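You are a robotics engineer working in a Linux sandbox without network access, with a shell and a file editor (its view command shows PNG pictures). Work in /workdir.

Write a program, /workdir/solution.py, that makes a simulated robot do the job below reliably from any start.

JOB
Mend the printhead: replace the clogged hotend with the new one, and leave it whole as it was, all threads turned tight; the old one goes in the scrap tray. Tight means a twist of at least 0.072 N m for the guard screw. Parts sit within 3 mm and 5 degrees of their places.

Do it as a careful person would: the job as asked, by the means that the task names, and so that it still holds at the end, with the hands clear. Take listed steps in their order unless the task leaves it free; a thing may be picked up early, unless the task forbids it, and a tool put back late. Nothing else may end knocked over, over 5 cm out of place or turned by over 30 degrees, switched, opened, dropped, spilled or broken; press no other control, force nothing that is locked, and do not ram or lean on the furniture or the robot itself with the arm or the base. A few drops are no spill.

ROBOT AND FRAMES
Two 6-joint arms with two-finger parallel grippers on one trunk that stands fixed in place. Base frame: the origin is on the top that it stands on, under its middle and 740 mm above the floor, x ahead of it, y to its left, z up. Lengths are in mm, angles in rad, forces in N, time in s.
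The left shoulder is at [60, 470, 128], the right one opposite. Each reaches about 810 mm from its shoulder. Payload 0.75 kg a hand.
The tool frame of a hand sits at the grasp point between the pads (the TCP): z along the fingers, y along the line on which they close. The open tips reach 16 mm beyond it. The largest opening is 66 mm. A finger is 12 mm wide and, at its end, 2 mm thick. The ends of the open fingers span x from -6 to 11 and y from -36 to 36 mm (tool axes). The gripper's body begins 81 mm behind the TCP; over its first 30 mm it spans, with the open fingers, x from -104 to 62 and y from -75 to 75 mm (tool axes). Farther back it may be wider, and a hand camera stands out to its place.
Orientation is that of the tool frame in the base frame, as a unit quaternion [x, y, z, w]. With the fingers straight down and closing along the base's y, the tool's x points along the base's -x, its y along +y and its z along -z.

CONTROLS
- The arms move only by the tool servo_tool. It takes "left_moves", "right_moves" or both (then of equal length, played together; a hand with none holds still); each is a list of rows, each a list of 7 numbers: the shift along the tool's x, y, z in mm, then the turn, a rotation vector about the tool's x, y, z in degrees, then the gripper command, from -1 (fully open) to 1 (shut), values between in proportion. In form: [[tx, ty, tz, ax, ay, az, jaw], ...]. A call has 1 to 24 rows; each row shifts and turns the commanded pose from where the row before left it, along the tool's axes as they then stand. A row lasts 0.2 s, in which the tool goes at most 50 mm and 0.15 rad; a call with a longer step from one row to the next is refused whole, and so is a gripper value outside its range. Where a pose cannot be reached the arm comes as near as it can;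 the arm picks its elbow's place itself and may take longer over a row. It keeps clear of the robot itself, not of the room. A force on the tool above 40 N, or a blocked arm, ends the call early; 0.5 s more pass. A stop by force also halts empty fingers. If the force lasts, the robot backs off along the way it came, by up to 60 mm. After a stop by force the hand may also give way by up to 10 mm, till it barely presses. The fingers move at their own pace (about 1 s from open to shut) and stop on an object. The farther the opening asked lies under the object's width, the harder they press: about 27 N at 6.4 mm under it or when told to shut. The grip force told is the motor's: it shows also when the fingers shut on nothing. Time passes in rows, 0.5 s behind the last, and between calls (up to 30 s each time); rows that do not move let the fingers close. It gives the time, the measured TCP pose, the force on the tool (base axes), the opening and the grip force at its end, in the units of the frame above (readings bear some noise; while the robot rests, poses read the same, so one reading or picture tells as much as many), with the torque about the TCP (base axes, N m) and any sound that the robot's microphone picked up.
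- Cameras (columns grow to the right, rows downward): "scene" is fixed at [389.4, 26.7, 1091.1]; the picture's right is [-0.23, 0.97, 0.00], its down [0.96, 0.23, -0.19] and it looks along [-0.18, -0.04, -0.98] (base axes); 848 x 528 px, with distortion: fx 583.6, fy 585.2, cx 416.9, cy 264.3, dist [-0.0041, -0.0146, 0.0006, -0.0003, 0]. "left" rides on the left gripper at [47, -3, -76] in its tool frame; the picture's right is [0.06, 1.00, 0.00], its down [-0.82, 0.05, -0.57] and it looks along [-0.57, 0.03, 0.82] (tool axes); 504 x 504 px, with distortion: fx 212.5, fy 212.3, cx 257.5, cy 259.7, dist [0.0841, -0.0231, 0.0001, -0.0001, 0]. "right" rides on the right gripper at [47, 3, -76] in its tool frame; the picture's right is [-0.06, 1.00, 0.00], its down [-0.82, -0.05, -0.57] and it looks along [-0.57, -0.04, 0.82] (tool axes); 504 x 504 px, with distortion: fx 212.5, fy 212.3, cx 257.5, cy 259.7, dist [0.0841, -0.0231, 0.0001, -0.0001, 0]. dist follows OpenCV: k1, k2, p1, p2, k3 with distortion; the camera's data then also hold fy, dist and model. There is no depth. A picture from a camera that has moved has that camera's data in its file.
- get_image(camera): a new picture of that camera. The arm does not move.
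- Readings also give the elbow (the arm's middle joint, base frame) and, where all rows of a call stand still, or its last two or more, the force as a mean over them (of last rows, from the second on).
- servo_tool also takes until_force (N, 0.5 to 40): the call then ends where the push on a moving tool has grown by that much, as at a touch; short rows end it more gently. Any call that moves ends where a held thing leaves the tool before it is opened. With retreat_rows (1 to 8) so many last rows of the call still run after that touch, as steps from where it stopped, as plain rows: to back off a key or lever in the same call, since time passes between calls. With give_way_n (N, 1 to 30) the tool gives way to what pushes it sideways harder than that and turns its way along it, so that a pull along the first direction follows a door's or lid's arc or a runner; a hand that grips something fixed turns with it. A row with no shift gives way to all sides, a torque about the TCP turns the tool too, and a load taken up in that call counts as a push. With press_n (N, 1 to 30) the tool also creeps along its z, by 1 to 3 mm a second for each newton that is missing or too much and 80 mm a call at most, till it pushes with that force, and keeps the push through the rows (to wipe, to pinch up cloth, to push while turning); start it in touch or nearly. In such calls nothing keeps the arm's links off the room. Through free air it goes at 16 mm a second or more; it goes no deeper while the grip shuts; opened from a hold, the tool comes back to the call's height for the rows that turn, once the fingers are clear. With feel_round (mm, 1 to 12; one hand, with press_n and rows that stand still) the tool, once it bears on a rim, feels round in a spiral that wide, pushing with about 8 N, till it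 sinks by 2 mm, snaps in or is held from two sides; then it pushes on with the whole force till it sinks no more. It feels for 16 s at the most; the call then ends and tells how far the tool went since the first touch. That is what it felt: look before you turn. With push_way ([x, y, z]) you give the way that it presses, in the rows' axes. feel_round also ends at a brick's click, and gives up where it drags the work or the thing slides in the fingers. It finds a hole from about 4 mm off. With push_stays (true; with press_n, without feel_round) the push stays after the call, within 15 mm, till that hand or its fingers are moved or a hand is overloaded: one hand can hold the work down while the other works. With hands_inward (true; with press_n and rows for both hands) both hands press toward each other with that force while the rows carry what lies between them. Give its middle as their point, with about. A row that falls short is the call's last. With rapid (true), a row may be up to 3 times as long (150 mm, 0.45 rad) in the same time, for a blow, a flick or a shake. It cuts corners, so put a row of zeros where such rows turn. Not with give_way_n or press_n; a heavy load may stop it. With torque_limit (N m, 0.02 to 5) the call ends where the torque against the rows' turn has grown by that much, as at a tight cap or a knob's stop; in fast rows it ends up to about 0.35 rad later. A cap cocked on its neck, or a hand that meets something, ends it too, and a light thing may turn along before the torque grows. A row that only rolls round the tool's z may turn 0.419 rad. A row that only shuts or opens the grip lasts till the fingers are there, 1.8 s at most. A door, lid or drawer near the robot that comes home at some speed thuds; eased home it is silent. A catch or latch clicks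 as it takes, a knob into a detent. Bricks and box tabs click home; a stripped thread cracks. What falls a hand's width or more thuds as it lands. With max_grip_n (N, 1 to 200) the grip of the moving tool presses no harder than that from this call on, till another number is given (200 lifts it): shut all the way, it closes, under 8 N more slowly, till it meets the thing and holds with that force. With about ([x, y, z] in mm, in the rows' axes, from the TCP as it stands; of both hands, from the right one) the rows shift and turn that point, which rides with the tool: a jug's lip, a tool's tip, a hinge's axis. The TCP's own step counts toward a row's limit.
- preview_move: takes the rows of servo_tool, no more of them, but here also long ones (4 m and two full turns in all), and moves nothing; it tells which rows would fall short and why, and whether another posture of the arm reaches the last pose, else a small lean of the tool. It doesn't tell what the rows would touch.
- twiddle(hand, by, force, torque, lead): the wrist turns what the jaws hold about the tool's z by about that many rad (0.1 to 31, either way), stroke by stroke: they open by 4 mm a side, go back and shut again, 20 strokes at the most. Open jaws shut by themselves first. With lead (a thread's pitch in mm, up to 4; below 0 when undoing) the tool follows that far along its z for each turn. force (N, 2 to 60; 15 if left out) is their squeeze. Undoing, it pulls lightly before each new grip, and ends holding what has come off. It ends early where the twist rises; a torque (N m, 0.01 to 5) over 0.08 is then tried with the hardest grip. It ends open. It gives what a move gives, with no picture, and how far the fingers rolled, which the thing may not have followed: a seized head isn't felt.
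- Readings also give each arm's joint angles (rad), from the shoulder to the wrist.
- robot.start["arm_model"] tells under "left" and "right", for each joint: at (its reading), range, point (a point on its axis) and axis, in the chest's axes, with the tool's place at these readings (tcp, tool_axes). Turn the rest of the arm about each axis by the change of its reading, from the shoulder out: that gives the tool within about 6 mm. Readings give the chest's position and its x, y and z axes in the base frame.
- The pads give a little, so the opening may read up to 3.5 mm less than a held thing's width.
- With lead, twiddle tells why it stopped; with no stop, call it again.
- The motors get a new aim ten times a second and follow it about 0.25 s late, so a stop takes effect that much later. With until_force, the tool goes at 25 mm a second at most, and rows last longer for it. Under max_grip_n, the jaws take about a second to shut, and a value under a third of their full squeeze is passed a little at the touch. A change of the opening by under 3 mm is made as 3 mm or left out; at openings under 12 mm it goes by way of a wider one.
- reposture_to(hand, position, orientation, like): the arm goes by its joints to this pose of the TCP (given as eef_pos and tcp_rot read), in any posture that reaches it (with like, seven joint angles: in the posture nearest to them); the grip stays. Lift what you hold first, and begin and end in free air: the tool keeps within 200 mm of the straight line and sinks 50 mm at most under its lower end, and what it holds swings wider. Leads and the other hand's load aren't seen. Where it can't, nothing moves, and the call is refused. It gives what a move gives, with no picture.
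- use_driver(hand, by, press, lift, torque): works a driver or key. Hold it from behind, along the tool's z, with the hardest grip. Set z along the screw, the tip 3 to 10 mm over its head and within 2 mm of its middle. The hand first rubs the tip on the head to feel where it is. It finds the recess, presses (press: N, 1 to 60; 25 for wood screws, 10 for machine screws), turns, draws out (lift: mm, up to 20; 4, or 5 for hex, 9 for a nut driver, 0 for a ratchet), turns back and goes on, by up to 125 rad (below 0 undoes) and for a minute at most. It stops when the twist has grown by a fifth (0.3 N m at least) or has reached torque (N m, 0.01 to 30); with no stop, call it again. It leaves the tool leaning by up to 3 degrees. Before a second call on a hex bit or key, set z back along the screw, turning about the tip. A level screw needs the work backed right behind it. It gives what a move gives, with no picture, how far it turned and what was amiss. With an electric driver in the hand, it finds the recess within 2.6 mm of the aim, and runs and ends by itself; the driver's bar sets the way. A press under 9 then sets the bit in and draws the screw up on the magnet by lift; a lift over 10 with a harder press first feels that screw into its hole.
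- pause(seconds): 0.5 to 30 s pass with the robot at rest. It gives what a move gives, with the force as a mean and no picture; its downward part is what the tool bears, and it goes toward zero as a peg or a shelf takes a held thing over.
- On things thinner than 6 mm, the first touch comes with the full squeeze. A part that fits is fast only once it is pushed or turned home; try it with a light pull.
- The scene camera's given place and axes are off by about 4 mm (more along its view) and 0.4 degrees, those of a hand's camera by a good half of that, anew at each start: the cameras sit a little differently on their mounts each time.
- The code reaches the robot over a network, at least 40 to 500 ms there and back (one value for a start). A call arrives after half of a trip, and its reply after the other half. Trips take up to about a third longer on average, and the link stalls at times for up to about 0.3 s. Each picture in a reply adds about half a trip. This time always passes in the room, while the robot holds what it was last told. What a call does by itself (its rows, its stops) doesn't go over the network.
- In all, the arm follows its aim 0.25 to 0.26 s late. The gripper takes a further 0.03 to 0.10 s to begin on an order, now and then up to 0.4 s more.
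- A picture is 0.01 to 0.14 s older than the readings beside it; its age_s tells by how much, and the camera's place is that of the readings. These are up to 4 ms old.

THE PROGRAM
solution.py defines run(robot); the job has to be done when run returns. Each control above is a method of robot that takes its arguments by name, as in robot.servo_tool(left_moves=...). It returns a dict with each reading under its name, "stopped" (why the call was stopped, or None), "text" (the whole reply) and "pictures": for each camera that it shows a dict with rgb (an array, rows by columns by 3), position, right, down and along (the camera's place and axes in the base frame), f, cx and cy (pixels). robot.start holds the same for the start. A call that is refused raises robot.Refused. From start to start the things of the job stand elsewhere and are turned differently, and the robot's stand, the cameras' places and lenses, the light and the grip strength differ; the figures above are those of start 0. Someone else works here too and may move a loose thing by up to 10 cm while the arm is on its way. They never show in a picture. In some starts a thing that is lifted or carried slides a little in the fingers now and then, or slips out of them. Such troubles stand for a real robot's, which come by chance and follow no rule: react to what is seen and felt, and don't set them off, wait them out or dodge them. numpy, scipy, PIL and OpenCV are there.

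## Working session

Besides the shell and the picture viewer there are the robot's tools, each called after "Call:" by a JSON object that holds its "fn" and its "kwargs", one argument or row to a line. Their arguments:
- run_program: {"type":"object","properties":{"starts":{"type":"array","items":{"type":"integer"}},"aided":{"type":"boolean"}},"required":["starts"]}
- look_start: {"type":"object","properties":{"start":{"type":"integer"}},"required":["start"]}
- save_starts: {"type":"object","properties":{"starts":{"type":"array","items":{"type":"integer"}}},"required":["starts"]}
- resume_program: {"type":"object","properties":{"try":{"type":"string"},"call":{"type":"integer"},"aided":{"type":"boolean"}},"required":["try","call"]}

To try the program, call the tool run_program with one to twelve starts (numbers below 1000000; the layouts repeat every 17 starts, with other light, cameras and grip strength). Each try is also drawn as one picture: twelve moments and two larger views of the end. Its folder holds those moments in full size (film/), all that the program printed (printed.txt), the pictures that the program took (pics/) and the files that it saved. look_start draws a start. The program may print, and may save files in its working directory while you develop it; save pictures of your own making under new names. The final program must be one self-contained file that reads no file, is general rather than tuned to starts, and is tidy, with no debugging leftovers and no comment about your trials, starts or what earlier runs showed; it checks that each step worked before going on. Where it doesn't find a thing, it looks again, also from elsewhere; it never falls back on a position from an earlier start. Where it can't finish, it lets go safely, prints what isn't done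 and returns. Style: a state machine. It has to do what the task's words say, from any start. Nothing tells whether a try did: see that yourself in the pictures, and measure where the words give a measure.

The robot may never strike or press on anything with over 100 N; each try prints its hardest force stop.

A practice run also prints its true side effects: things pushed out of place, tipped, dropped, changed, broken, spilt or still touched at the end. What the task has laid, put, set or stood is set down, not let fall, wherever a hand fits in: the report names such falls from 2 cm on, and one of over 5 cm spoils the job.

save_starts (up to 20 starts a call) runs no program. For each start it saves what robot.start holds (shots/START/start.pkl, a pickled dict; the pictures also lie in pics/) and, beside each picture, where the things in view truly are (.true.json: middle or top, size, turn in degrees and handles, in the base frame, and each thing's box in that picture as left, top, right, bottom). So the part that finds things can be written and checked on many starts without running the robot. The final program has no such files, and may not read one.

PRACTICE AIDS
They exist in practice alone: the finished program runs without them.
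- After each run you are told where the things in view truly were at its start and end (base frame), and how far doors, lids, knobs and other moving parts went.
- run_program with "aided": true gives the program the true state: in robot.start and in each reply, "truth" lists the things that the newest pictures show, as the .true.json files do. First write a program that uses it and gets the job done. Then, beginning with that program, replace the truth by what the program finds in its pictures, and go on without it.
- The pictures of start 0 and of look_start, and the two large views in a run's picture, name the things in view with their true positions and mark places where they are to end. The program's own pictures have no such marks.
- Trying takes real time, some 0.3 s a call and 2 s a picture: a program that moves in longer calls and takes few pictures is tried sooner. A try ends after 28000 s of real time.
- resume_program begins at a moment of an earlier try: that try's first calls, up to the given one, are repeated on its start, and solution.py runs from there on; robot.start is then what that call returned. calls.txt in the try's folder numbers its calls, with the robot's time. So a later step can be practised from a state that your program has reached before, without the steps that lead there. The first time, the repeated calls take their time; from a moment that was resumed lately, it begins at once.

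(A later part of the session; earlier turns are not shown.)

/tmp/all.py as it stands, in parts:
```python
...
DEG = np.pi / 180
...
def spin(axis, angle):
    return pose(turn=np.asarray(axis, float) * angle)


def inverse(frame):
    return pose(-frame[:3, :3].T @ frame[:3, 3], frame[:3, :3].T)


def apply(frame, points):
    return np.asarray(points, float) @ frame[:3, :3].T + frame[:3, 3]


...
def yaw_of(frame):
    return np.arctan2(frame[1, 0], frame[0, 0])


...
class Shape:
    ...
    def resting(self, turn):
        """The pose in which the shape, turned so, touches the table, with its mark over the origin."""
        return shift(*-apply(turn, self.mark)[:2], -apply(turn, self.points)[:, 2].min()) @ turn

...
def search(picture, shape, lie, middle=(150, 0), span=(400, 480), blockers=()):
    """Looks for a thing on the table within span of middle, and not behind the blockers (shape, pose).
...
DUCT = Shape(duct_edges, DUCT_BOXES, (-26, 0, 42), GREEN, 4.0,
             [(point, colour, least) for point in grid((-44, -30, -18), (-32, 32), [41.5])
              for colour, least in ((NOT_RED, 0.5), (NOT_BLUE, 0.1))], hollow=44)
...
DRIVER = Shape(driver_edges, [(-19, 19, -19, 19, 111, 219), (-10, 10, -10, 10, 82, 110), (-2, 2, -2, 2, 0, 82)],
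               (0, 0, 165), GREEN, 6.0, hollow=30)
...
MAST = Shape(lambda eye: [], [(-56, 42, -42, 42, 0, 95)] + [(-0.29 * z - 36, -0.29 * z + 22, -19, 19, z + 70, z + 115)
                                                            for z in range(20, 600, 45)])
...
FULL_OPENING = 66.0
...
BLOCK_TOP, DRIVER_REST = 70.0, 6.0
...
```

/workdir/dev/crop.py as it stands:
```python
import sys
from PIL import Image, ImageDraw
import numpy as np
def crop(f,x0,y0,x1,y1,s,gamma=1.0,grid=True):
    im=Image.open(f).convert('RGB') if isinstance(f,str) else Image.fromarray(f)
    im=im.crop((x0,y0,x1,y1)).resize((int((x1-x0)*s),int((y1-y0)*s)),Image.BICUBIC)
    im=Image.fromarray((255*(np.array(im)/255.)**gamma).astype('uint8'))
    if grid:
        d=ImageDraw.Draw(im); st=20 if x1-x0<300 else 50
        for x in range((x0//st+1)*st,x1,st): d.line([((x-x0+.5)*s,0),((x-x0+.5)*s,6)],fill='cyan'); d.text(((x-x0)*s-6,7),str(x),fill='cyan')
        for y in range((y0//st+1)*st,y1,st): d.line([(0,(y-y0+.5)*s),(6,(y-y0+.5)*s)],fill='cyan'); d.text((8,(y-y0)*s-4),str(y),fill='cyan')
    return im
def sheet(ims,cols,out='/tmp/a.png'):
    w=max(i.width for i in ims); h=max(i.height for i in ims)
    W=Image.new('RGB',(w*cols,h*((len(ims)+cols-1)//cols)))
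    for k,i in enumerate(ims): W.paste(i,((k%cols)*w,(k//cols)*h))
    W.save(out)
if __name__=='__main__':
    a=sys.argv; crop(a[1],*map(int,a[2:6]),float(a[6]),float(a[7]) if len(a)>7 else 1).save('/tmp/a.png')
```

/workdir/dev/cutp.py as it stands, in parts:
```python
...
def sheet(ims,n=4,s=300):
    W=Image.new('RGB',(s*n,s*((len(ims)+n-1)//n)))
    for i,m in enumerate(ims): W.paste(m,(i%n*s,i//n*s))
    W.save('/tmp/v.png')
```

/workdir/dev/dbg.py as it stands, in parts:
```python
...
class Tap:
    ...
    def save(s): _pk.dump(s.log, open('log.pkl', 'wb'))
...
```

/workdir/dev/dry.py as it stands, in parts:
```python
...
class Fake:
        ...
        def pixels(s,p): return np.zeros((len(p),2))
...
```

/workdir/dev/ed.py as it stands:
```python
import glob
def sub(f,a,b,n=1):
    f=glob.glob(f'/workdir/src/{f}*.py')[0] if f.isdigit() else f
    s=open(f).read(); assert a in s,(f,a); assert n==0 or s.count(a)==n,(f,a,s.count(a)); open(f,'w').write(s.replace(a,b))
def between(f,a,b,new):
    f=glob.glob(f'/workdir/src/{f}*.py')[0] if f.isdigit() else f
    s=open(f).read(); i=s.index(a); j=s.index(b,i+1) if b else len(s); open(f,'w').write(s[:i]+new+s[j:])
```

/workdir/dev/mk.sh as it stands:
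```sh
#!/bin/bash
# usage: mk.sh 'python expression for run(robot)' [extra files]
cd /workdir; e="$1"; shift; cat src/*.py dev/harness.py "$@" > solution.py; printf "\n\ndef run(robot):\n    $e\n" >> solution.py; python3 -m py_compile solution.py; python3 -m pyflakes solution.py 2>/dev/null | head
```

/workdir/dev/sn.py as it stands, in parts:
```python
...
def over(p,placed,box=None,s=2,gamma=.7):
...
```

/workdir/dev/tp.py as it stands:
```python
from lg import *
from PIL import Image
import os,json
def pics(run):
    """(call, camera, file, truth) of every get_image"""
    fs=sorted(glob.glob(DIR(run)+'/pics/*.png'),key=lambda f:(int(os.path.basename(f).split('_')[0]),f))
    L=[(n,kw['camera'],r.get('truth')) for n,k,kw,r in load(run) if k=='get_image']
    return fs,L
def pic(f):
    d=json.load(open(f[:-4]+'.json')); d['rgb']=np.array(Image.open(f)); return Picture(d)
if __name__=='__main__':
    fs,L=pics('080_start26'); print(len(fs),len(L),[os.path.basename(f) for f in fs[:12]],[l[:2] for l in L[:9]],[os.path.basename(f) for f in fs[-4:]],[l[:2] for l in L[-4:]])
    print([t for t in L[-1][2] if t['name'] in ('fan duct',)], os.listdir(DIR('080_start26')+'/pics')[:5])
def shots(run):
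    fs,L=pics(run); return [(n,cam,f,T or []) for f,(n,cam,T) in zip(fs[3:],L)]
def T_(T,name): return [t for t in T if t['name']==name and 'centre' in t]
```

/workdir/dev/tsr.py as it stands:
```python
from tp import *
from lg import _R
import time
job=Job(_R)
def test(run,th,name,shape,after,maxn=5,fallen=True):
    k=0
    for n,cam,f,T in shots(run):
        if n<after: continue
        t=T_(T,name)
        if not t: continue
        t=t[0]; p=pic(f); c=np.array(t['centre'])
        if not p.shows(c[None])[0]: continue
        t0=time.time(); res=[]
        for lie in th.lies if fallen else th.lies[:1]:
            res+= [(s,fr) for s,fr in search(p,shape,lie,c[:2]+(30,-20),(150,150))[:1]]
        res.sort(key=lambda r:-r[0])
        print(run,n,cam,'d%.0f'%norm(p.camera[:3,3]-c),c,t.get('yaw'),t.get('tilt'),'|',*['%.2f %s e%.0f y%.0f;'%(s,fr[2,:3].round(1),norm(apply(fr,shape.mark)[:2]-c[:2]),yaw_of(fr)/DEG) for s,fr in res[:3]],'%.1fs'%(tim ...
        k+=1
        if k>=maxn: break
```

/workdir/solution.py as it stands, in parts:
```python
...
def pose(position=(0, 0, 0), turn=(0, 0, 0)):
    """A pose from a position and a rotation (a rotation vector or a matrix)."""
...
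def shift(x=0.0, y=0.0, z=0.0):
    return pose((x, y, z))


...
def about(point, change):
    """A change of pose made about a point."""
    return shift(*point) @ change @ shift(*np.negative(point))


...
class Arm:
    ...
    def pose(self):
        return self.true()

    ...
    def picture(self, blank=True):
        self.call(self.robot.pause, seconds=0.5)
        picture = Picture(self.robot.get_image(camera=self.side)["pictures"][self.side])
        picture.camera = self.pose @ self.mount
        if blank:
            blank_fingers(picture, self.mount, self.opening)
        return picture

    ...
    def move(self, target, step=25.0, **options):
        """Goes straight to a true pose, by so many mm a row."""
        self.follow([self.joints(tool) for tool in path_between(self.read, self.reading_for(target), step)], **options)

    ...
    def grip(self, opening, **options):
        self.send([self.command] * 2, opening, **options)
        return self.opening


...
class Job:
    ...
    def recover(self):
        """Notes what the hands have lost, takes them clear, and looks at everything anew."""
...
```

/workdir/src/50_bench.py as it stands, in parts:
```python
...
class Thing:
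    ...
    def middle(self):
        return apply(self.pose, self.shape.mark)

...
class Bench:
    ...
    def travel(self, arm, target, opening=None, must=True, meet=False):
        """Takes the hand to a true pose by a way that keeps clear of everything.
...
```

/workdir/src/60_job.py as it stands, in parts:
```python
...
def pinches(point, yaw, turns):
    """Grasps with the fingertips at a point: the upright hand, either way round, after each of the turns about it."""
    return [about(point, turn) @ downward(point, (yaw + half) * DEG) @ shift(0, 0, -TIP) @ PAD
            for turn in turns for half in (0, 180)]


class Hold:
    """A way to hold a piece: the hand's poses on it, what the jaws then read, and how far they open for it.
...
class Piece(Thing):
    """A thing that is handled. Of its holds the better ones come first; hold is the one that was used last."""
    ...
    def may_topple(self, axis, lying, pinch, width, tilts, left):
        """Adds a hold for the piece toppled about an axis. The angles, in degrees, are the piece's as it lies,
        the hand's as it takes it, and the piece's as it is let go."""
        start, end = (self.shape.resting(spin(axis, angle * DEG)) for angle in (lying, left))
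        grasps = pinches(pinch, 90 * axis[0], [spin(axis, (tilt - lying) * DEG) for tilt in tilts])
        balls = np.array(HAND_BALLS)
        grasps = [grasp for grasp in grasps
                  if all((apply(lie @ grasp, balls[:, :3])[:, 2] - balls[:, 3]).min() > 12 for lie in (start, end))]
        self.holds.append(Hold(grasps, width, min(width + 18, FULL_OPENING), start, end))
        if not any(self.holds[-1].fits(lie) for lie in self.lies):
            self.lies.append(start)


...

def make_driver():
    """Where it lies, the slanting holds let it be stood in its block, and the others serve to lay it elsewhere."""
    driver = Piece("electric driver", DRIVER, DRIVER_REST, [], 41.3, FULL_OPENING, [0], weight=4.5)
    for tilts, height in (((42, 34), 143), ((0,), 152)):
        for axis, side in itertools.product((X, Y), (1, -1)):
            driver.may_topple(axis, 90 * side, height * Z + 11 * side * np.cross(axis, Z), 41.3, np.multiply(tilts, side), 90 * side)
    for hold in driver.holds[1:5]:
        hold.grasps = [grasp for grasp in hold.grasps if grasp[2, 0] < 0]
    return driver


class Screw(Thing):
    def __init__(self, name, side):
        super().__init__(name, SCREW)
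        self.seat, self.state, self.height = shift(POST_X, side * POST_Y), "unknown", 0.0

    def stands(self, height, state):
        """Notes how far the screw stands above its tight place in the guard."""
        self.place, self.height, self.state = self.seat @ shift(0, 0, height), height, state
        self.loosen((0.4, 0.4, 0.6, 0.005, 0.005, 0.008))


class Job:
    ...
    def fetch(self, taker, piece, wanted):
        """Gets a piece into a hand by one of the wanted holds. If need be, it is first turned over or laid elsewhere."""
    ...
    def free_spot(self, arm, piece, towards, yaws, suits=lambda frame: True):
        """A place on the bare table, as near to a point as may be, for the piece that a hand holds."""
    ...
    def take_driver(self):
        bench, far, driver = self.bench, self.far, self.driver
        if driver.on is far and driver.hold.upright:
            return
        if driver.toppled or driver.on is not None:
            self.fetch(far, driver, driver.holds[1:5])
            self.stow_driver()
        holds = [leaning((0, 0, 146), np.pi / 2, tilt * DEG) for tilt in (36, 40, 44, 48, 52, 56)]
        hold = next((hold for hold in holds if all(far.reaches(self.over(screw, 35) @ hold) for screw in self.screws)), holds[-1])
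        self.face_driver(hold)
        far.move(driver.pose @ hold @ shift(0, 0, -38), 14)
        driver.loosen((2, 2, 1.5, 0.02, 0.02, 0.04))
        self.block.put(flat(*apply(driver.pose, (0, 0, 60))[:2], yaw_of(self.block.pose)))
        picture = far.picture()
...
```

View /tmp/v.png

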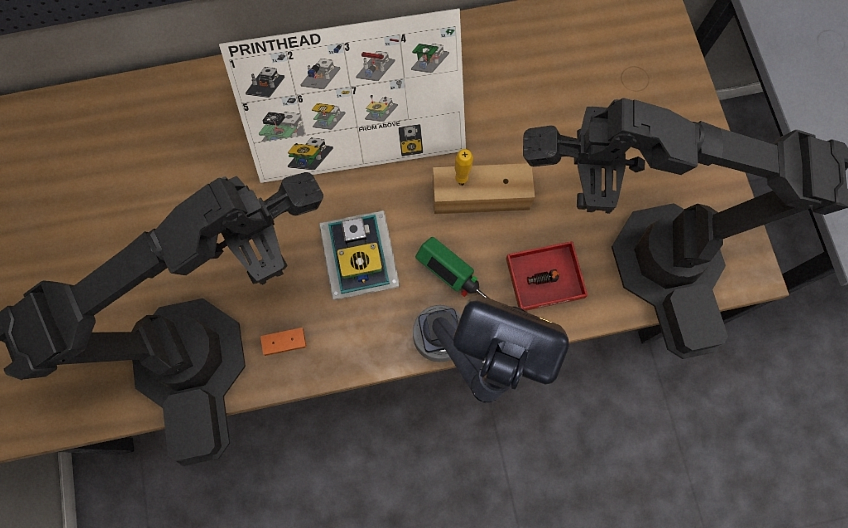

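```bash
cd /workdir/dev; sed -n 13,40p sn.py; cat > /tmp/t.py <<'EOF'
from tsr import *
from PIL import Image
ims=[]
for n,cam,f,T in shots('080_start29'):
    if n in (748,750,751):
        p=pic(f); res=[]
        for lie in job.driver.lies: res+=search(p,DRIVER,lie,(100,-100),(150,150))[:1]
        res.sort(key=lambda r:-r[0]); fr=res[0][1]; c=p.pixels(apply(fr,[(0,0,120)]))[0].astype(int); ims.append(over(p,[(DRIVER,fr)],(c[0]-70,c[1]-70,c[0]+70,c[1]+70),3.5))
sheet(ims,3).save('/tmp/v.png')
EOF
PYTHONPATH=$PYTHONPATH:/workdir/dev python3 /tmp/t.py
```

```text
def rectify(p,F,axis,val,a0,a1,b0,b1,s=5,gamma=.7,tick=10):
    """orthophoto of the plane axis=val in frame F; other two axes span a0..a1 (right), b0..b1 (up)"""
    from PIL import Image,ImageDraw
    A=np.arange(a0,a1,1/s)+.5/s; B=np.arange(b1,b0,-1/s)-.5/s; g=np.zeros((len(B),len(A),3)); o=[k for k in range(3) if k!=axis]
    g[...,o[0]]=A[None]; g[...,o[1]]=B[:,None]; g[...,axis]=val
    px=p.pixels(apply(F,g)).astype(np.float32); im=cv2.remap(p.rgb,px[...,0],px[...,1],cv2.INTER_CUBIC)
    im=Image.fromarray((255*(np.clip(im,0,255)/255)**gamma).astype('uint8')); d=ImageDraw.Draw(im)
    for x in range(int(np.ceil(a0/tick))*tick,int(a1),tick):
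        d.text(((x-a0)*s-6,0),str(x),fill='cyan')
        for y in range(int(np.ceil(b0/tick))*tick,int(b1),tick): d.rectangle([(x-a0)*s-1,(b1-y)*s-1,(x-a0)*s,(b1-y)*s],fill='cyan')
    for y in range(int(np.ceil(b0/tick))*tick,int(b1),tick): d.text((0,(b1-y)*s-5),str(y),fill='cyan')
    return im
H2=flat(188,70)
def fixcam(p,H=H2,shapes=None,verbose=True):
    shapes=shapes or [NEST,CARRIAGE]; C=p.camera
    sc=lambda x:[(s,inverse(C@from_twist(x))@H) for s in shapes]
    f=Fit(p,sc,[3,3,3,.015,.015,.015],(8,6,4,3,2,1.5)); p.camera=C@from_twist(f.x)
    if verbose: print(f.x*[1,1,1,57,57,57],f.spread*[1,1,1,57,57,57],f.hits,f.shown)
    return p
def over(p,placed,box=None,s=2,gamma=.7):
    from PIL import Image
    box=box or (0,0,p.rgb.shape[1],p.rgb.shape[0]); x0,y0,x1,y1=box
    im=np.array(crop(p.rgb.astype('uint8'),*box,s,gamma,False))
    pl=[(sh,inverse(p.camera)@T) for sh,T in placed]
    for rows,(sh,T) in zip(visible_edges(p,pl),pl):
        if not len(rows): continue
        spot,nrm,found=find_steps(p,T,rows,2); found=found>.12; px=p.project(apply(T,rows[:,:3]))
        ok=found&(np.abs(((px-spot)*nrm).sum(1))<0.8)Traceback (most recent call last):
  File "/tmp/t.py", line 9, in <module>
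    sheet(ims,3).save('/tmp/v.png')
    ^^^^^^^^^^^^^^^^^
AttributeError: 'NoneType' object has no attribute 'save'
```

View /tmp/v.png

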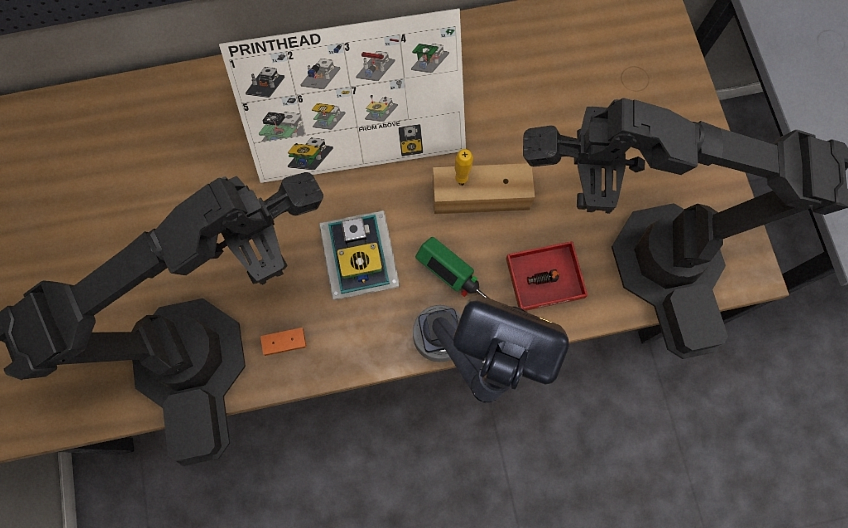

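```bash
cd /workdir/dev; grep -n "def sheet" -A8 crop.py | head -12; sed -i "s#sheet(ims,3).save('/tmp/v.png')#sheet(ims,3,'/tmp/v.png')#" /tmp/t.py; PYTHONPATH=$PYTHONPATH:/workdir/dev python3 /tmp/t.py
```

```text
13:def sheet(ims,cols,out='/tmp/a.png'):
14-    w=max(i.width for i in ims); h=max(i.height for i in ims)
15-    W=Image.new('RGB',(w*cols,h*((len(ims)+cols-1)//cols)))
16-    for k,i in enumerate(ims): W.paste(i,((k%cols)*w,(k//cols)*h))
17-    W.save(out)
18-if __name__=='__main__':
19-    a=sys.argv; crop(a[1],*map(int,a[2:6]),float(a[6]),float(a[7]) if len(a)>7 else 1).save('/tmp/a.png')
```

View /tmp/v.png

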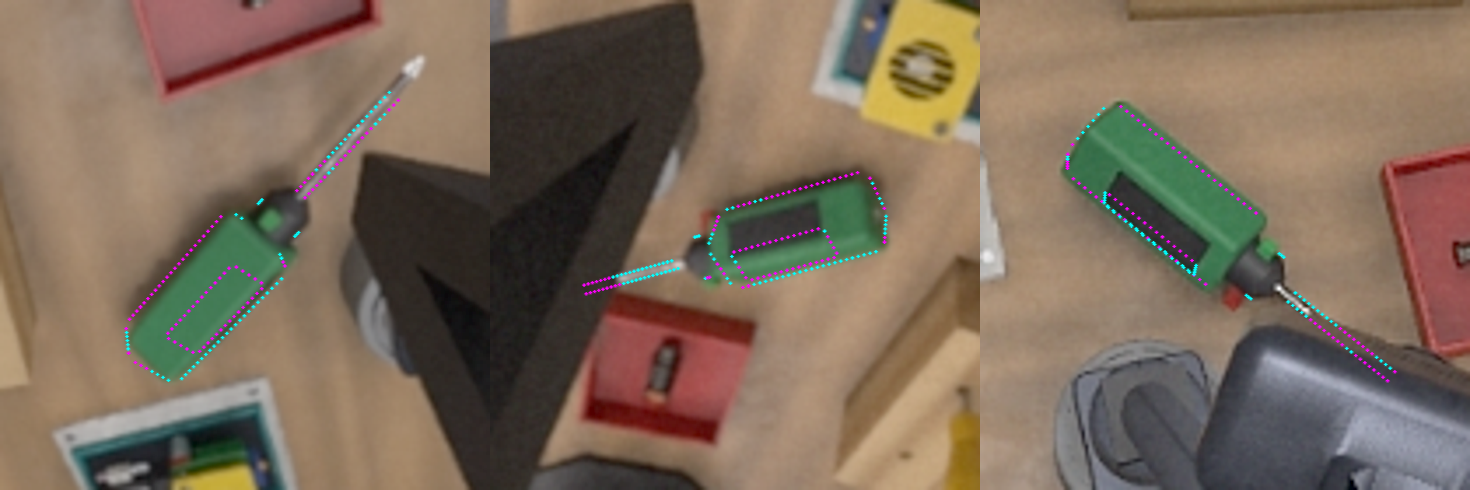

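```bash
cd /workdir/dev; cat > /tmp/e3.py <<'EOF'
import sys; sys.path.insert(0,'/workdir/dev')
from ed import *
sub('60','grasps = pinches(pinch, 90 * axis[0], [','grasps = pinches(pinch, np.arctan2(axis[0], -axis[1]) / DEG, [')
between('60','def make_driver():','class Screw(Thing)','''def make_driver():
    """It comes to lie on a side, or on an edge and its bar. A slanting hold lets it be stood in its block from there."""
    driver = Piece("electric driver", DRIVER, DRIVER_REST, [], 41.3, FULL_OPENING, [0], weight=4.5)
    for tilts, height in (((42, 34), 143), ((0,), 152)):
        for roll, width in ((0, 41.3), (90, 41.3), (57, 53), (123, 53)):
            axis = spin(Z, roll * DEG)[:3, 0]
            driver.may_topple(axis, 90, height * Z + 11 * np.cross(axis, Z), width, tilts, 90)
    driver.slanting = driver.holds[1:len(driver.lies)]
    for hold in driver.slanting:
        hold.grasps = [grasp for grasp in hold.grasps if grasp[2, 0] < 0]
    return driver


''')
sub('60','self.fetch(far, driver, driver.holds[1:5])','self.fetch(far, driver, driver.slanting)')
EOF
python3 /tmp/e3.py; cat > /tmp/t.py <<'EOF'
from tsr import *
for n,cam,f,T in shots('080_start29'):
    if n in (748,750,751):
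        p=pic(f); res=[]
        for lie in job.driver.lies: res+=search(p,DRIVER,lie,(100,-100),(150,150),[(MAST,np.eye(4))])[:1]
        res.sort(key=lambda r:-r[0]); print(n,cam,*['%.2f %s %s y%.0f;'%(s,fr[2,:3].round(1),fr[:3,3].round(),yaw_of(fr)/DEG) for s,fr in res[:3]])
for run,a,c in (('080_start28',342,(164,195)),('080_start18',398,(160,252)),('080_start44',307,(195,192)),('080_start26',575,(200,200))):
  for n,cam,f,T in shots(run):
    if a<=n<=a+8:
        p=pic(f); res=search(p,DUCT,job.duct.lies[0],c,(150,150),[(MAST,np.eye(4))])
        print(run,n,cam,c,*['%.2f %s y%.0f;'%(s,apply(fr,DUCT.mark)[:2].round(),yaw_of(fr)/DEG) for s,fr in res[:4]])
EOF
PYTHONPATH=$PYTHONPATH:/workdir/dev python3 /tmp/t.py
```

```text
748 right 0.70 [-0.8  0.6  0. ] [  -8. -110.   23.] y124; 0.56 [-0.8 -0.6  0. ] [257.  90.  27.] y128; 0.34 [0. 1. 0.] [  -5. -103.   17.] y125;
750 left 0.80 [-0.8  0.6  0. ] [  -0. -129.   24.] y125; 0.52 [-0.8 -0.6 -0. ] [268.  65.  29.] y125; 0.42 [-0.  1. -0.] [   2. -134.   19.] y126;
751 scene 0.78 [-0.8  0.6  0. ] [   7. -143.   25.] y128; 0.52 [-0.8 -0.6  0. ] [268.  61.  25.] y128; 0.44 [-1.  0.  0.] [  10. -144.   18.] y54;
080_start28 347 right (164, 195) 0.29 [206. 181.] y-3; 0.26 [206. 181.] y-8; 0.26 [206. 181.] y-5; 0.25 [206. 181.] y-2;
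080_start28 349 left (164, 195) 0.59 [160. 191.] y1; 0.59 [160. 191.] y1; 0.59 [160. 191.] y1; 0.59 [160. 191.] y1;
080_start28 350 scene (164, 195) 0.51 [145. 203.] y177; 0.48 [145. 203.] y176; 0.44 [146. 202.] y-179; 0.42 [150. 204.] y175;
080_start18 403 right (160, 252) 0.22 [148. 275.] y-3; 0.21 [148. 275.] y-2; 0.21 [148. 275.] y-2; 0.20 [148. 275.] y-2;
080_start18 405 left (160, 252) 0.51 [160. 231.] y1; 0.51 [160. 231.] y1; 0.50 [160. 231.] y1; 0.50 [160. 231.] y1;
080_start18 406 scene (160, 252) 0.64 [154. 254.] y-0; 0.50 [154. 253.] y-179; 0.47 [154. 254.] y179; 0.45 [144. 253.] y-179;
080_start44 312 right (195, 192) 0.27 [158. 228.] y2; 0.27 [158. 228.] y2; 0.26 [158. 228.] y1; 0.26 [158. 227.] y1;
080_start44 314 left (195, 192) 0.71 [183. 171.] y-4; 0.71 [183. 171.] y-4; 0.71 [183. 171.] y-4; 0.71 [183. 171.] y-4;
080_start44 315 scene (195, 192) 0.69 [197. 191.] y-1; 0.68 [197. 191.] y-1; 0.67 [197. 191.] y-1; 0.57 [197. 191.] y-180;
080_start26 576 right (200, 200) 0.22 [240. 200.] y-177; 0.21 [242. 195.] y-170; 0.17 [242. 209.] y23; 0.17 [242. 209.] y25;
080_start26 578 left (200, 200) 0.06 [257. 192.] y30; 0.05 [280. 167.] y-140; 0.05 [257. 193.] y29; 0.04 [255. 171.] y-58;
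080_start26 579 scene (200, 200) 0.13 [267. 192.] y-172; 0.12 [267. 192.] y-173; 0.12 [267. 192.] y-172; 0.05 [280. 178.] y-128;
080_start26 582 left (200, 200) 0.05 [268. 165.] y111; 0.05 [281. 164.] y20; 0.05 [281. 164.] y20; 0.05 [289. 170.] y-142;
```

```bash
cd /workdir/dev; cat > /tmp/t.py <<'EOF'
from tsr import *
ims=[]
for run,ns,c in (('080_start28',(347,349,350),(164,195)),('080_start18',(403,405,406),(160,252))):
  for n,cam,f,T in shots(run):
    if n in ns:
        p=pic(f); res=search(p,DUCT,job.duct.lies[0],c,(150,150),[(MAST,np.eye(4))]); fr=res[0][1]
        q=p.pixels(apply(fr,[(-26,0,30)]))[0].astype(int); ims.append(over(p,[(DUCT,fr)],(q[0]-40,q[1]-40,q[0]+40,q[1]+40),5))
sheet(ims,3,'/tmp/v.png')
EOF
PYTHONPATH=$PYTHONPATH:/workdir/dev python3 /tmp/t.py
```

```text
(no output)
```

View /tmp/v.png

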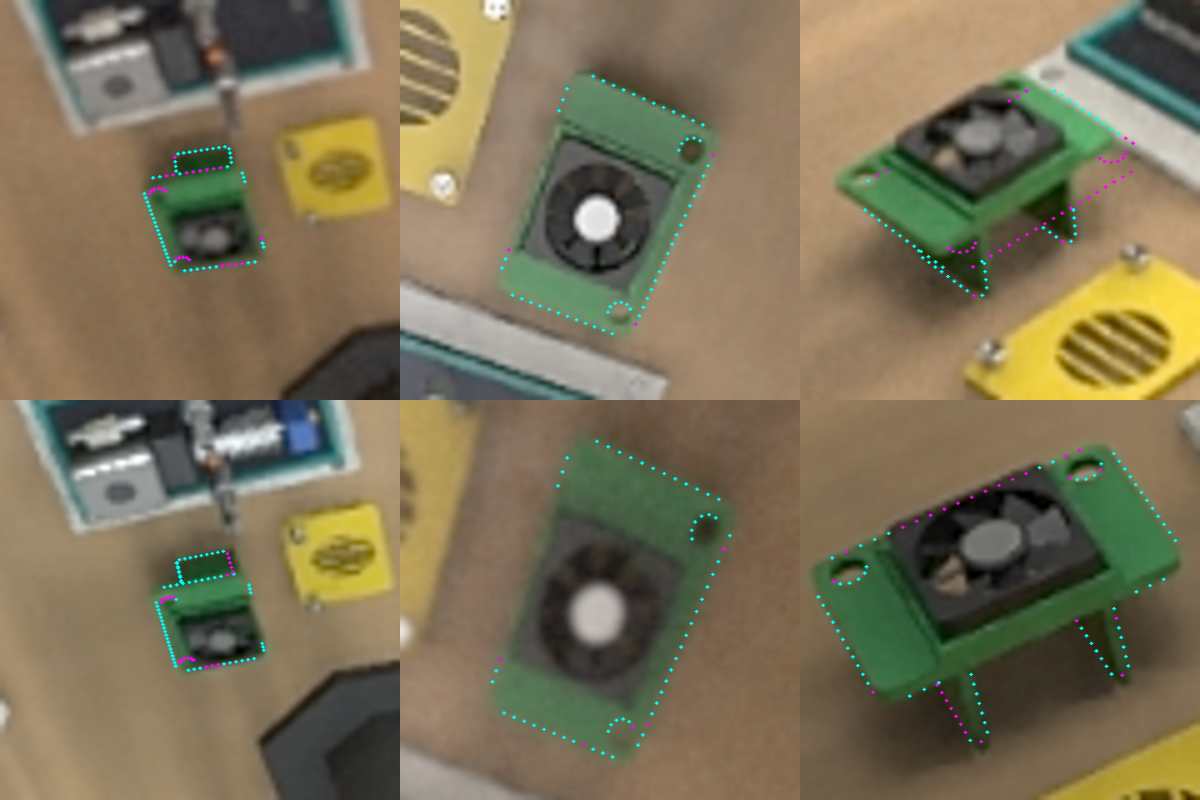

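```bash
cd /workdir; for r in 31 32 33; do grep "=== " runs/080_start$r/trace.txt | awk '{printf "%s:%s ", $2,$4}'; echo; done; cat > dev/x_drop.py <<'EOF'


def drop(j, part, axis, angle, height, state):
    arm = j.near
    j.fetch(arm, part, part.holds[:1])
    arm.move(shift(0, 0, height) @ arm.pose, 10)
    arm.move(about(part.middle, spin(part.pose[:3, :3] @ axis, angle * DEG)) @ arm.pose, 10)
    for op in (66, 0):
        with contextlib.suppress(Trouble):
            arm.grip(op)
    arm.picture(); T('dropped', [(t['name'], t['centre'], t['yaw'], t['tilt']) for t in j.robot.truth if t['name'] in ('fan duct', 'small fan')])
    j.recover()
    j.run(state)
EOF
dev/mk.sh "harness(robot, lambda j: drop(j, j.duct, Y, 45, 10, 'duct_on'), resume=('080_start31', $(grep '=== duct_on' runs/080_start31/trace.txt | awk '{print $4}')), stop='tighten')" dev/x_drop.py; tail -2 solution.py
```

```text
survey:0 calibrate:12 unscrew:48 take_driver:48 stow_driver:139 guard_off:164 duct_off:201 clamp_off:233 old_out:262 scrap:296 fetch_new:325 new_in:362 clamp_on:400 duct_on:434 guard_on:469 tighten:540 take_driver:540 stow_driver:669 finish:693 scrap:704 end:707 
survey:0 calibrate:12 unscrew:48 take_driver:48 stow_driver:162 guard_off:189 duct_off:226 clamp_off:258 old_out:291 scrap:326 fetch_new:359 new_in:362 clamp_on:401 duct_on:446 guard_on:483 tighten:548 take_driver:548 stow_driver:702 finish:726 scrap:737 end:740 
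survey:0 calibrate:12 unscrew:48 take_driver:48 stow_driver:143 guard_off:168 duct_off:206 clamp_off:239 old_out:271 scrap:304 fetch_new:335 new_in:338 clamp_on:383 duct_on:423 guard_on:458 tighten:546 take_driver:546 stow_driver:704 finish:728 scrap:740 end:743 
def run(robot):
    harness(robot, lambda j: drop(j, j.duct, Y, 45, 10, 'duct_on'), resume=('080_start31', 434), stop='tighten')
```

Call:
{"fn": "resume_program", "kwargs": {
  "try": "080_start31",
  "call": 434,
  "aided": true
}}

```text
start 31: the program ran to its end; ended at 794 s after 176 calls; force stops 0; side effects: none; picture: runs/081_start31/film.png
truly, at the start (base frame, mm): new hotend middle [202.0, -132.0, 11.0], turned 109.0 degrees; neck clamp middle [181.0, 70.0, 35.0], turned -90.0 degrees; fan duct middle [162.0, 70.0, 29.0], turned -90.0 degrees; small fan middle [159.0, 70.0, 49.0], turned -90.0 degrees; fan guard middle [162.0, 70.0, 53.0], turned -90.0 degrees; guard screw middle [181.0, 100.0, 54.0], turned -90.0 degrees; guard screw middle [181.0, 40.0, 54.0], turned -90.0 degrees; clogged hotend middle [156.0, 70.0, 23.0], turned -90.0 degrees; scrap tray top [68.0, -275.0, 4.0], turned -90.0 degrees; cross screwdriver middle [247.0, -241.0, 101.0], turned -109.0 degrees; leaflet middle [455.0, 44.0, 133.0], turned -84.0 degrees; electric cross screwdriver middle [221.0, -320.0, 159.0], turned -109.0 degrees; printhead carriage middle [188.0, 70.0, 30.0], turned -90.0 degrees; tool block middle [233.0, -280.0, 35.0], turned -109.0 degrees; scrap tray middle [68.0, -275.0, 13.0], turned -90.0 degrees; screw block middle [48.0, 240.0, 7.0], turned -90.0 degrees
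truly, at the end (base frame, mm): new hotend middle [156.0, 70.0, 23.0], turned -90.0 degrees; neck clamp middle [181.0, 71.0, 35.0], turned -90.0 degrees; fan duct middle [161.0, 71.0, 29.0], turned -90.0 degrees; small fan middle [158.0, 71.0, 49.0], turned -90.0 degrees; fan guard middle [162.0, 71.0, 54.0], turned -90.0 degrees; guard screw middle [180.0, 101.0, 58.0], turned -105.0 degrees; guard screw middle [181.0, 40.0, 58.0], turned 72.0 degrees; clogged hotend middle [66.0, -272.0, 15.0], turned 177.0 degrees; scrap tray top [68.0, -275.0, 4.0], turned -90.0 degrees; printhead carriage middle [188.0, 70.0, 30.0], turned -90.0 degrees; electric cross screwdriver middle [221.0, -318.0, 159.0], turned -108.0 degrees; cross screwdriver middle [247.0, -241.0, 101.0], turned -109.0 degrees; screw block middle [48.0, 240.0, 7.0], turned -90.0 degrees; way bar (green end pushed in: it drives in; red: o middle [225.0, -320.0, 109.0], slid to -5.0 (shut -5.0, open 5.0); leaflet middle [455.0, 44.0, 133.0], turned -84.0 degrees; electric cross screwdriver shaft middle [220.0, -320.0, 55.0], turned to 10620.9 degrees (shut 0.0, open 360.0)
truly, parts that move: way bar (green end pushed in: it drives in; red: o slides from -5 (shut) to 5 (open) mm: -5 at the start, -5 to -5 on the way, -5 at the end; electric cross screwdriver shaft turns from 0 (shut) to 360 (open) degrees: 10620.9 at the start, 10620.9 to 10620.9 on the way, 10620.9 at the end
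stopped
t 793.4 calls 610
```

```bash
cd /workdir; cut -c1-210 runs/081_start31/trace.txt | head -75
```

```text
[434] t=0 > fetch left fan duct 
[434] t=0 > take left fan duct  0
[437] obs l [ 0.4 -0.1  0.4  0.1  0.2 -0.1] print:0.82 carri:0.83 hoten:0.54 clamp:0.94 duct:0.97 fan:1.00  est[200.5 192.5  19.1] true[204. 193.  19.] y-88.6/-89.0 t0.5/0 ('H', array([ 16.3, 122.9,  32.1]))
[440] obs l [-0.2 -0.1 -0.4 -0.  -0.1  0. ] print:0.90 carri:0.78 hoten:0.38 clamp:1.00 duct:0.98 fan:1.00  est[200.5 192.6  19.5] true[204. 193.  19.] y-88.6/-89.0 t0.5/0 ('H', array([ 16.3, 123. ,  32.5]))
[449] obs l [-0.3  0.1  0.1  0.  -0.   0. ] print:1.00 carri:0.85 hoten:0.23 clamp:0.99 duct:0.90 fan:1.00  est[201.  191.   56.5] true[205. 192.  56.] y-89.4/-89.0 t0.6/0 ('H', array([ 16.8, 121.6,  69.4]))
dropped [('fan duct', [209.0, 184.0, 19.0], -84.0, 0), ('small fan', [206.0, 184.0, 39.0], -84.0, 0)]
=== recover call 455 t=597
[456] t=598 > note_fall left fan duct
[456] t=598 > lose_fan
[457] t=599 > back_off left
[458] t=601 > back_off right
[459] t=602 > look_round
[459] t=602 > map_room
[466] spot tool block (array([ 216., -321.]), -18, array([-0., -0.,  1.]))  est[ 229.6 -280.9   39.1] true[ 234. -280.   35.] y-108.4/-109.0 t0.6/0
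[466] spot electric driver (array([ 217., -321.]), -18, array([ 0., -0.,  1.])) 
[466] spot scrap tray (array([  66., -277.]), -90, array([0., 0., 1.]))  est[  65.9 -276.8   12.4] true[  68. -275.   13.] y-179.9/-90.0 t0.3/0
[466] spot fan guard (array([146., 209.]), 0, array([0., 0., 1.]))  est[120. 209.   3.] true[124. 209.   3.] y-89.6/-90.0 t0.2/0
[466] spot fan duct (array([231., 185.]), 5, array([0., 0., 1.]))  est[205.2 183.1  19. ] true[209. 184.  19.] y-84.9/-84.0 t0.0/0
[466] spot clogged hotend (array([  61., -302.]), -93, array([0., 0., 1.]))  est[  62.7 -270.2   13.6] true[  66. -272.   15.] y177.1/177.0 t0.1/0
=== duct_on call 466 t=608
[466] t=608 > install fan duct
[466] t=608 > remove fan duct
[466] t=608 > fetch left fan duct 
[469] obs l - duct:0.97  est[205.5 182.8  18.7] true[209. 184.  19.] y-84.3/-84.0 t0.3/0 ('H', array([ 21.4, 113.3,  31.6]))
[469] t=629 > take left fan duct  0
[472] obs l [ 0.  -0.  -0.  -0.1 -0.  -0.1] print:0.92 carri:0.83 hoten:0.33 clamp:0.99 duct:1.00  est[205.3 183.8  19.1] true[209. 184.  19.] y-84.5/-84.0 t0.1/0 ('H', array([ 21.3, 114.3,  32. ]))
[472] obs l [ 0.  -0.1 -0.  -0.   0.  -0. ] print:0.92 carri:0.83 hoten:0.33 clamp:0.97 duct:0.98  est[205.2 183.9  19.1] true[209. 184.  19.] y-84.5/-84.0 t0.0/0 ('H', array([ 21.2, 114.4,  32.1]))
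[472] obs l [ 0. -0.  0.  0. -0. -0.] print:0.92 carri:0.83 hoten:0.33 clamp:0.99 duct:0.80  est[205.  183.9  19.1] true[209. 184.  19.] y95.7/-84.0 t0.2/0 ('H', array([ 21. , 114.3,  32.1]))
[475] obs l [ 0.4  0.1 -0.1  0.1  0.1  0.1] print:0.92 carri:0.79 hoten:0.20 clamp:0.96 duct:0.97  est[205.2 184.   19.2] true[209. 184.  19.] y-84.3/-84.0 t0.0/0 ('H', array([ 21.2, 114.5,  32.2]))
[482] obs l [-0.3  0.  -0.2 -0.   0.   0.1] print:1.00 carri:0.83 hoten:0.25 clamp:0.94 duct:0.94  est[204.6 185.4  55.2] true[208. 186.  55.] y-82.0/-82.0 t1.6/2 ('H', array([ 21. , 116. ,  68.2]))
[485] obs l [ 0.  -0.1  0.3 -0.  -0.2 -0.1] print:0.89 carri:1.00 hoten:0.00 clamp:0.00 duct:0.92  est[155.   69.5  89.5] true[159.  70.  90.] y-89.9/-90.0 t0.5/1 ('H', array([-28.8,  -0.2, 102.4]))
[485] t=647 > land fan duct
[488] obs l [ 0.1  0.1  0.  -0.1 -0.   0.1] print:0.91 carri:1.00 hoten:0.00 clamp:0.00 duct:0.86  est[156.1  70.   48.8] true[160.  71.  49.] y-90.0/-90.0 t0.5/0 ('H', array([-27.7,   0.2,  61.6]))
[492] t=656 > lower fan duct
[494] !! None stopped in row 2 (left hand): it sank and bears again, or is held from two sides; the commanded pose is now the measured one
[497] obs l [ 0.1 -0.1 -0.3 -0.  -0.2 -0.1] print:0.92 carri:0.75 hoten:0.50 clamp:0.07 duct:0.72  est[157.8  70.1  29.6] true[161.  71.  29.] y-90.2/-90.0 t0.7/1 ('H', array([-26.1,   0.5,  42.5]))
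   -> lower 0.6646377685196398
[497] t=669 > let_go left fan duct  carriage
[500] t=673 > check_seated fan duct
[502] obs l [ 0.   0.   0.1  0.  -0.1 -0. ] print:0.95 carri:0.86 hoten:0.83 clamp:0.09 duct:0.76  est[157.6  70.   29.2] true[161.  71.  29.] y-90.2/-90.0 t0.5/0 ('H', array([-26.2,   0.1,  42. ]))
[504] obs l [ 0.2 -0.   0.  -0.  -0.1  0. ] print:0.94 carri:0.86 hoten:0.89 clamp:0.09 duct:0.78  est[157.5  70.1  29.2] true[161.  71.  29.] y-90.3/-90.0 t0.4/0 ('H', array([-26.3,   0.2,  42.2]))
=== fan_on call 504 t=676
[506] obs l [ 0.1  0.1 -0.3  0.1  0.1 -0. ] print:0.93 carri:0.89 hoten:0.89 clamp:0.09 duct:0.85 fan:1.00  est[154.7  69.9  49.1] true[158.  71.  49.] y-90.2/-91.0 t0.1/0 ('H', array([-29.1,   0.1,  53. ]))
=== guard_on call 506 t=677
[506] t=677 > install fan guard
[506] t=677 > remove fan guard
[506] t=677 > fetch left fan guard 
[506] t=677 > take left fan guard  0
[509] obs l [ 0.1 -0.3  0.6  0.  -0.   0. ] print:0.72 carri:0.83 hoten:0.81 clamp:0.50 duct:0.60 fan:0.94 guard:0.91  est[119.9 209.    3.3] true[124. 209.   3.] y-89.6/-90.0 t0.3/0 ('H', array([-63.7, 139.2, 
[512] obs l [ 0.1 -0.1  0.   0.1  0.1 -0.1] print:0.74 carri:0.78 hoten:0.79 clamp:0.50 duct:0.77 fan:0.81 guard:0.93  est[120.  209.    3.1] true[124. 209.   3.] y-89.7/-90.0 t0.2/0 ('H', array([-63.6, 139.2, 
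[518] obs l [ 0.1 -0.5 -0.3 -0.1 -0.1 -0.2] print:0.74 carri:0.76 hoten:0.88 clamp:0.44 duct:0.71 fan:0.81 guard:0.99  est[119.5 208.5  40.4] true[124. 209.  41.] y-89.6/-90.0 t0.5/1 ('H', array([-64.2, 138.7, 
[521] obs l [ 0.3  0.1  0.2 -0.1 -0.2  0. ] print:0.85 carri:1.00 hoten:0.00 clamp:0.00 duct:0.83 fan:0.00 guard:0.93  est[156.   70.   77.7] true[160.  70.  78.] y-90.0/-90.0 t0.4/0 ('H', array([-27.9,   0.2, 
[521] t=694 > land_guard
[521] t=694 > aim_screws 
[525] obs l [ 0.   0.  -0.1 -0.  -0.1  0. ] print:0.96 carri:0.85 hoten:0.00 clamp:0.00 duct:0.74 fan:0.00 guard:0.94  est[131.7  69.7  70. ] true[135.  70.  70.] y-89.6/-90.0 t0.2/0 ('H', array([-52.2,  -0.2, 
[530] obs l [ 0.2 -0.2 -0.2  0.  -0.1  0.1] print:0.96 carri:1.00 hoten:0.00 clamp:0.00 duct:0.75 fan:0.00 guard:0.90 screw:0.80 screw:0.80  est[157.8  70.8  66.4] true[162.  71.  67.] y-89.9/-90.0 t0.5/0   ('H
   -> screw_misses [[-0.3, 0.9], [-0.4, 1.5]] h 13.0 -30 1 49 y-91 t0 | -26 1 67 y-90 t0 | -7 31 67 y-108 t0 | -7 -29 67 y72 t0
[535] obs l [-0.3  0.   0.4 -0.   0.  -0.1] print:0.94 carri:1.00 hoten:0.00 clamp:0.00 duct:0.92 fan:0.00 guard:0.93 screw:0.80 screw:0.85  est[157.8  69.3  61.9] true[162.  69.  62.] y-90.1/-90.0 t0.2/0   ('H
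   -> screw_misses [[-0.1, -0.9], [-0.3, -0.4]] h 8.5 -30 1 49 y-91 t0 | -26 -1 62 y-90 t0 | -7 29 63 y-108 t0 | -8 -30 62 y72 t0
[541] obs l [-0.1 -0.  -0.1 -0.   0.  -0.1] print:0.90 carri:1.00 hoten:0.00 clamp:0.00 duct:0.75 fan:0.00 guard:0.89 screw:0.75 screw:0.90  est[159.9  68.8  61.7] true[164.  69.  62.] y-90.3/-90.0 t0.3/0   ('H
   -> screw_misses [[2.1, -1.4], [1.7, -0.8]] h 8.3 -30 1 49 y-91 t0 | -24 -1 62 y-90 t0 | -5 29 62 y-108 t0 | -6 -31 62 y72 t0
[547] obs l [ 0.2 -0.  -0.   0.  -0.1  0.1] print:0.90 carri:1.00 hoten:0.00 clamp:0.00 duct:0.75 fan:0.00 guard:0.89 screw:0.75 screw:0.80  est[159.   70.   62.5] true[163.  70.  63.] y-90.0/-90.0 t0.1/0   ('H
   -> screw_misses [[1.3, -0.2], [0.9, 0.5]] h 9.1 -30 1 49 y-91 t0 | -25 0 63 y-90 t0 | -6 30 63 y-108 t0 | -6 -30 63 y72 t0
[553] obs l [-0.1 -0.   0.1  0.   0.1  0. ] print:0.93 carri:1.00 hoten:0.00 clamp:0.00 duct:0.83 fan:0.00 guard:0.89 screw:0.85 screw:0.75  est[157.5  69.5  61.9] true[161.  70.  62.] y-89.7/-90.0 t0.3/0   ('H
   -> screw_misses [[-0.5, -0.6], [-0.4, -0.2]] h 8.4 -30 1 49 y-91 t0 | -27 0 62 y-90 t0 | -8 30 63 y-108 t0 | -8 -30 62 y72 t0
[559] obs l [-0.   0.3 -0.1 -0.1  0.   0. ] print:0.96 carri:1.00 hoten:0.00 clamp:0.00 duct:0.00 fan:0.00 guard:0.94 screw:0.70 screw:0.85  est[158.2  71.8  63.7] true[162.  72.  64.] y-90.1/-90.0 t0.3/0   ('H
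   -> screw_misses [[0.6, 1.5], [0.1, 2.1]] h 10.2 -30 1 49 y-91 t0 | -26 2 64 y-90 t0 | -7 32 64 y-108 t0 | -7 -28 64 y72 t0
[565] obs l [-0.  -0.  -0.2  0.  -0.  -0. ] print:0.94 carri:1.00 hoten:0.00 clamp:0.00 duct:0.92 fan:0.00 guard:0.89 screw:0.75 screw:0.90  est[157.   69.4  61.4] true[161.  70.  62.] y-90.1/-90.0 t0.5/0   ('H
   -> screw_misses [[-0.9, -0.7], [-1.0, -0.3]] h 8.0 -30 1 49 y-91 t0 | -27 0 62 y-90 t0 | -8 30 62 y-108 t0 | -8 -30 62 y72 t0
[576] obs l [-0.  -0.2  0.3 -0.  -0.   0.1] print:0.93 carri:1.00 hoten:0.00 clamp:0.00 duct:0.83 fan:0.00 guard:0.92 screw:0.85 screw:0.90  est[158.2  68.7  59.1] true[162.  69.  59.] y-89.7/-90.0 t0.5/0   ('H
   -> screw_misses [[0.1, -0.4], [-0.1, -0.1]] h 5.6 -30 1 49 y-90 t0 | -26 -1 59 y-90 t0 | -7 30 60 y-108 t0 | -7 -30 59 y72 t0
   -> screws_in_posts True
[579] obs l [ 0.1  0.2 -0.1  0.  -0.1  0. ] print:0.94 carri:1.00 hoten:0.00 clamp:0.00 duct:0.92 fan:0.00 guard:0.90 screw:0.70 screw:0.75  est[158.1  69.1  57.6] true[162.  69.  58.] y-89.7/-90.0 t0.3/0   ('H
   -> screw_misses [[0.3, -0.1], [0.3, -0.3]] h 4.0 -30 0 49 y-90 t0 | -26 -1 58 y-90 t0 | -7 30 58 y-108 t0 | -7 -30 58 y72 t0
   -> screws_in_posts True
```

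```bash
cd /workdir; cat > dev/x_drop.py <<'EOF'


def drop(j, part, axis, angle, height, state):
    arm = j.near
    j.fetch(arm, part, part.holds[:1])
    arm.move(shift(0, 0, 40) @ arm.pose, 10)
    lie = part.shape.resting(spin(axis, angle * DEG))
    part.hold = Hold(part.hold.grasps, part.hold.width, 66, part.hold.start, shift(0, 0, height) @ lie)
    frame = j.free_spot(arm, part, part.middle[:2], np.arange(8) * np.pi / 4)
    j.bench.travel(arm, shift(0, 0, 40) @ frame @ inverse(part.place))
    arm.move(frame @ inverse(part.place), 10)
    with contextlib.suppress(Trouble):
        arm.grip(66)
    with contextlib.suppress(Trouble):
        arm.move(shift(0, 0, 60) @ arm.pose, 10)
    arm.grip(0)
    arm.picture(); T('dropped', [(t['name'], t['centre'], t['yaw'], t['tilt']) for t in j.robot.truth if t['name'] in ('fan duct', 'small fan')])
    j.recover()
    j.run(state)
EOF
dev/mk.sh "harness(robot, lambda j: drop(j, j.duct, X, 62, 40, 'duct_on'), resume=('080_start31', 434), stop='guard_on')" dev/x_drop.py
```

```text
(no output)
```

Call:
{"fn": "resume_program", "kwargs": {
  "try": "080_start31",
  "call": 434,
  "aided": true
}}

```text
start 31: the program crashed; ended at 599 s after 21 calls; force stops 0; side effects: none; picture: runs/082_start31/film.png
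truly, at the start (base frame, mm): new hotend middle [202.0, -132.0, 11.0], turned 109.0 degrees; neck clamp middle [181.0, 70.0, 35.0], turned -90.0 degrees; fan duct middle [162.0, 70.0, 29.0], turned -90.0 degrees; small fan middle [159.0, 70.0, 49.0], turned -90.0 degrees; fan guard middle [162.0, 70.0, 53.0], turned -90.0 degrees; guard screw middle [181.0, 100.0, 54.0], turned -90.0 degrees; guard screw middle [181.0, 40.0, 54.0], turned -90.0 degrees; clogged hotend middle [156.0, 70.0, 23.0], turned -90.0 degrees; scrap tray top [68.0, -275.0, 4.0], turned -90.0 degrees; cross screwdriver middle [247.0, -241.0, 101.0], turned -109.0 degrees; leaflet middle [455.0, 44.0, 133.0], turned -84.0 degrees; electric cross screwdriver middle [221.0, -320.0, 159.0], turned -109.0 degrees; printhead carriage middle [188.0, 70.0, 30.0], turned -90.0 degrees; tool block middle [233.0, -280.0, 35.0], turned -109.0 degrees; scrap tray middle [68.0, -275.0, 13.0], turned -90.0 degrees; screw block middle [48.0, 240.0, 7.0], turned -90.0 degrees
truly, at the end (base frame, mm): new hotend middle [156.0, 70.0, 23.0], turned -90.0 degrees; neck clamp middle [181.0, 70.0, 35.0], turned -90.0 degrees; fan duct middle [176.0, 323.0, 27.0], turned -37.0 degrees; small fan middle [218.0, 283.0, 5.0], turned -33.0 degrees; fan guard middle [124.0, 209.0, 3.0], turned -90.0 degrees; guard screw middle [142.0, 240.0, 7.0], turned -108.0 degrees; guard screw middle [142.0, 180.0, 7.0], turned 72.0 degrees; clogged hotend middle [66.0, -272.0, 15.0], turned 177.0 degrees; scrap tray top [68.0, -275.0, 4.0], turned -90.0 degrees; electric cross screwdriver middle [221.0, -318.0, 159.0], turned -108.0 degrees; screw block middle [48.0, 240.0, 7.0], turned -90.0 degrees; printhead carriage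 middle [188.0, 70.0, 30.0], turned -90.0 degrees; cross screwdriver middle [247.0, -241.0, 101.0], turned -109.0 degrees; way bar (green end pushed in: it drives in; red: o middle [225.0, -320.0, 109.0], slid to -5.0 (shut -5.0, open 5.0); tool block middle [234.0, -280.0, 35.0], turned -109.0 degrees; scrap tray middle [68.0, -275.0, 13.0], turned -90.0 degrees
truly, parts that move: way bar (green end pushed in: it drives in; red: o slides from -5 (shut) to 5 (open) mm: -5 at the start, -5 to -5 on the way, -5 at the end; electric cross screwdriver shaft turns from 0 (shut) to 360 (open) degrees: 10620.9 at the start, 10620.9 to 10620.9 on the way, 10620.9 at the end
                             ~~^^^^^^^^^^^
  File "solution.py", line 2490, in ck
    T(f'=== {name} call {job.robot.n} t={job.robot.clock:.0f}'); _pk.dump(dump(job), open(f'ck_{job.robot.n}.pkl', 'wb'))
                                                                          ~~~~^^^^^
  File "solution.py", line 2474, in dump
    things={t.name: dict(on=ref(t.on), place=t.place, doubt=t.doubt, state=getattr(t, 'state', None), fallen=t.fallen, unproven=t.unproven, shape=[k for k, v in globals().items() if v is t.shape][0], hold=t.holds.index(t.hold) if hasattr(t, 'holds') else None) for t in job.bench.all},
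                                                                                                                                                                                                             ~~~~~~~~~~~~~^^^^^^^^
ValueError: <<run_path>.Hold object at 0x7f79c3da8ed0> is not in list
Traceback (most recent call last):
  File "solution.py", line 2565, in run
    harness(robot, lambda j: drop(j, j.duct, X, 62, 40, 'duct_on'), resume=('080_start31', 434), stop='guard_on')
    ~~~~~~~^^^^^^^^^^^^^^^^^^^^^^^^^^^^^^^^^^^^^^^^^^^^^^^^^^^^^^^^^^^^^^^^^^^^^^^^^^^^^^^^^^^^^^^^^^^^^^^^^^^^^^
  File "solution.py", line 2542, in harness
    finally: ck(job, 'end'); _pk.dump(job.robot.log, open('log.pkl', 'wb')); print('t', job.robot.clock, 'calls', job.robot.n)
             ~~^^^^^^^^^^^^
  File "solution.py", line 2490, in ck
    T(f'=== {name} call {job.robot.n} t={job.robot.clock:.0f}'); _pk.dump(dump(job), open(f'ck_{job.robot.n}.pkl', 'wb'))
                                                                          ~~~~^^^^^
  File "solution.py", line 2474, in dump
    things={t.name: dict(on=ref(t.on), place=t.place, doubt=t.doubt, state=getattr(t, 'state', None), fallen=t.fallen, unproven=t.unproven, shape=[k for k, v in globals().items() if v is t.shape][0], hold=t.holds.index(t.hold) if hasattr(t, 'holds') else None) for t in job.bench.all},
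                                                                                                                                                                                                             ~~~~~~~~~~~~~^^^^^^^^
ValueError: <<run_path>.Hold object at 0x7f79c3da8ed0> is not in list
```

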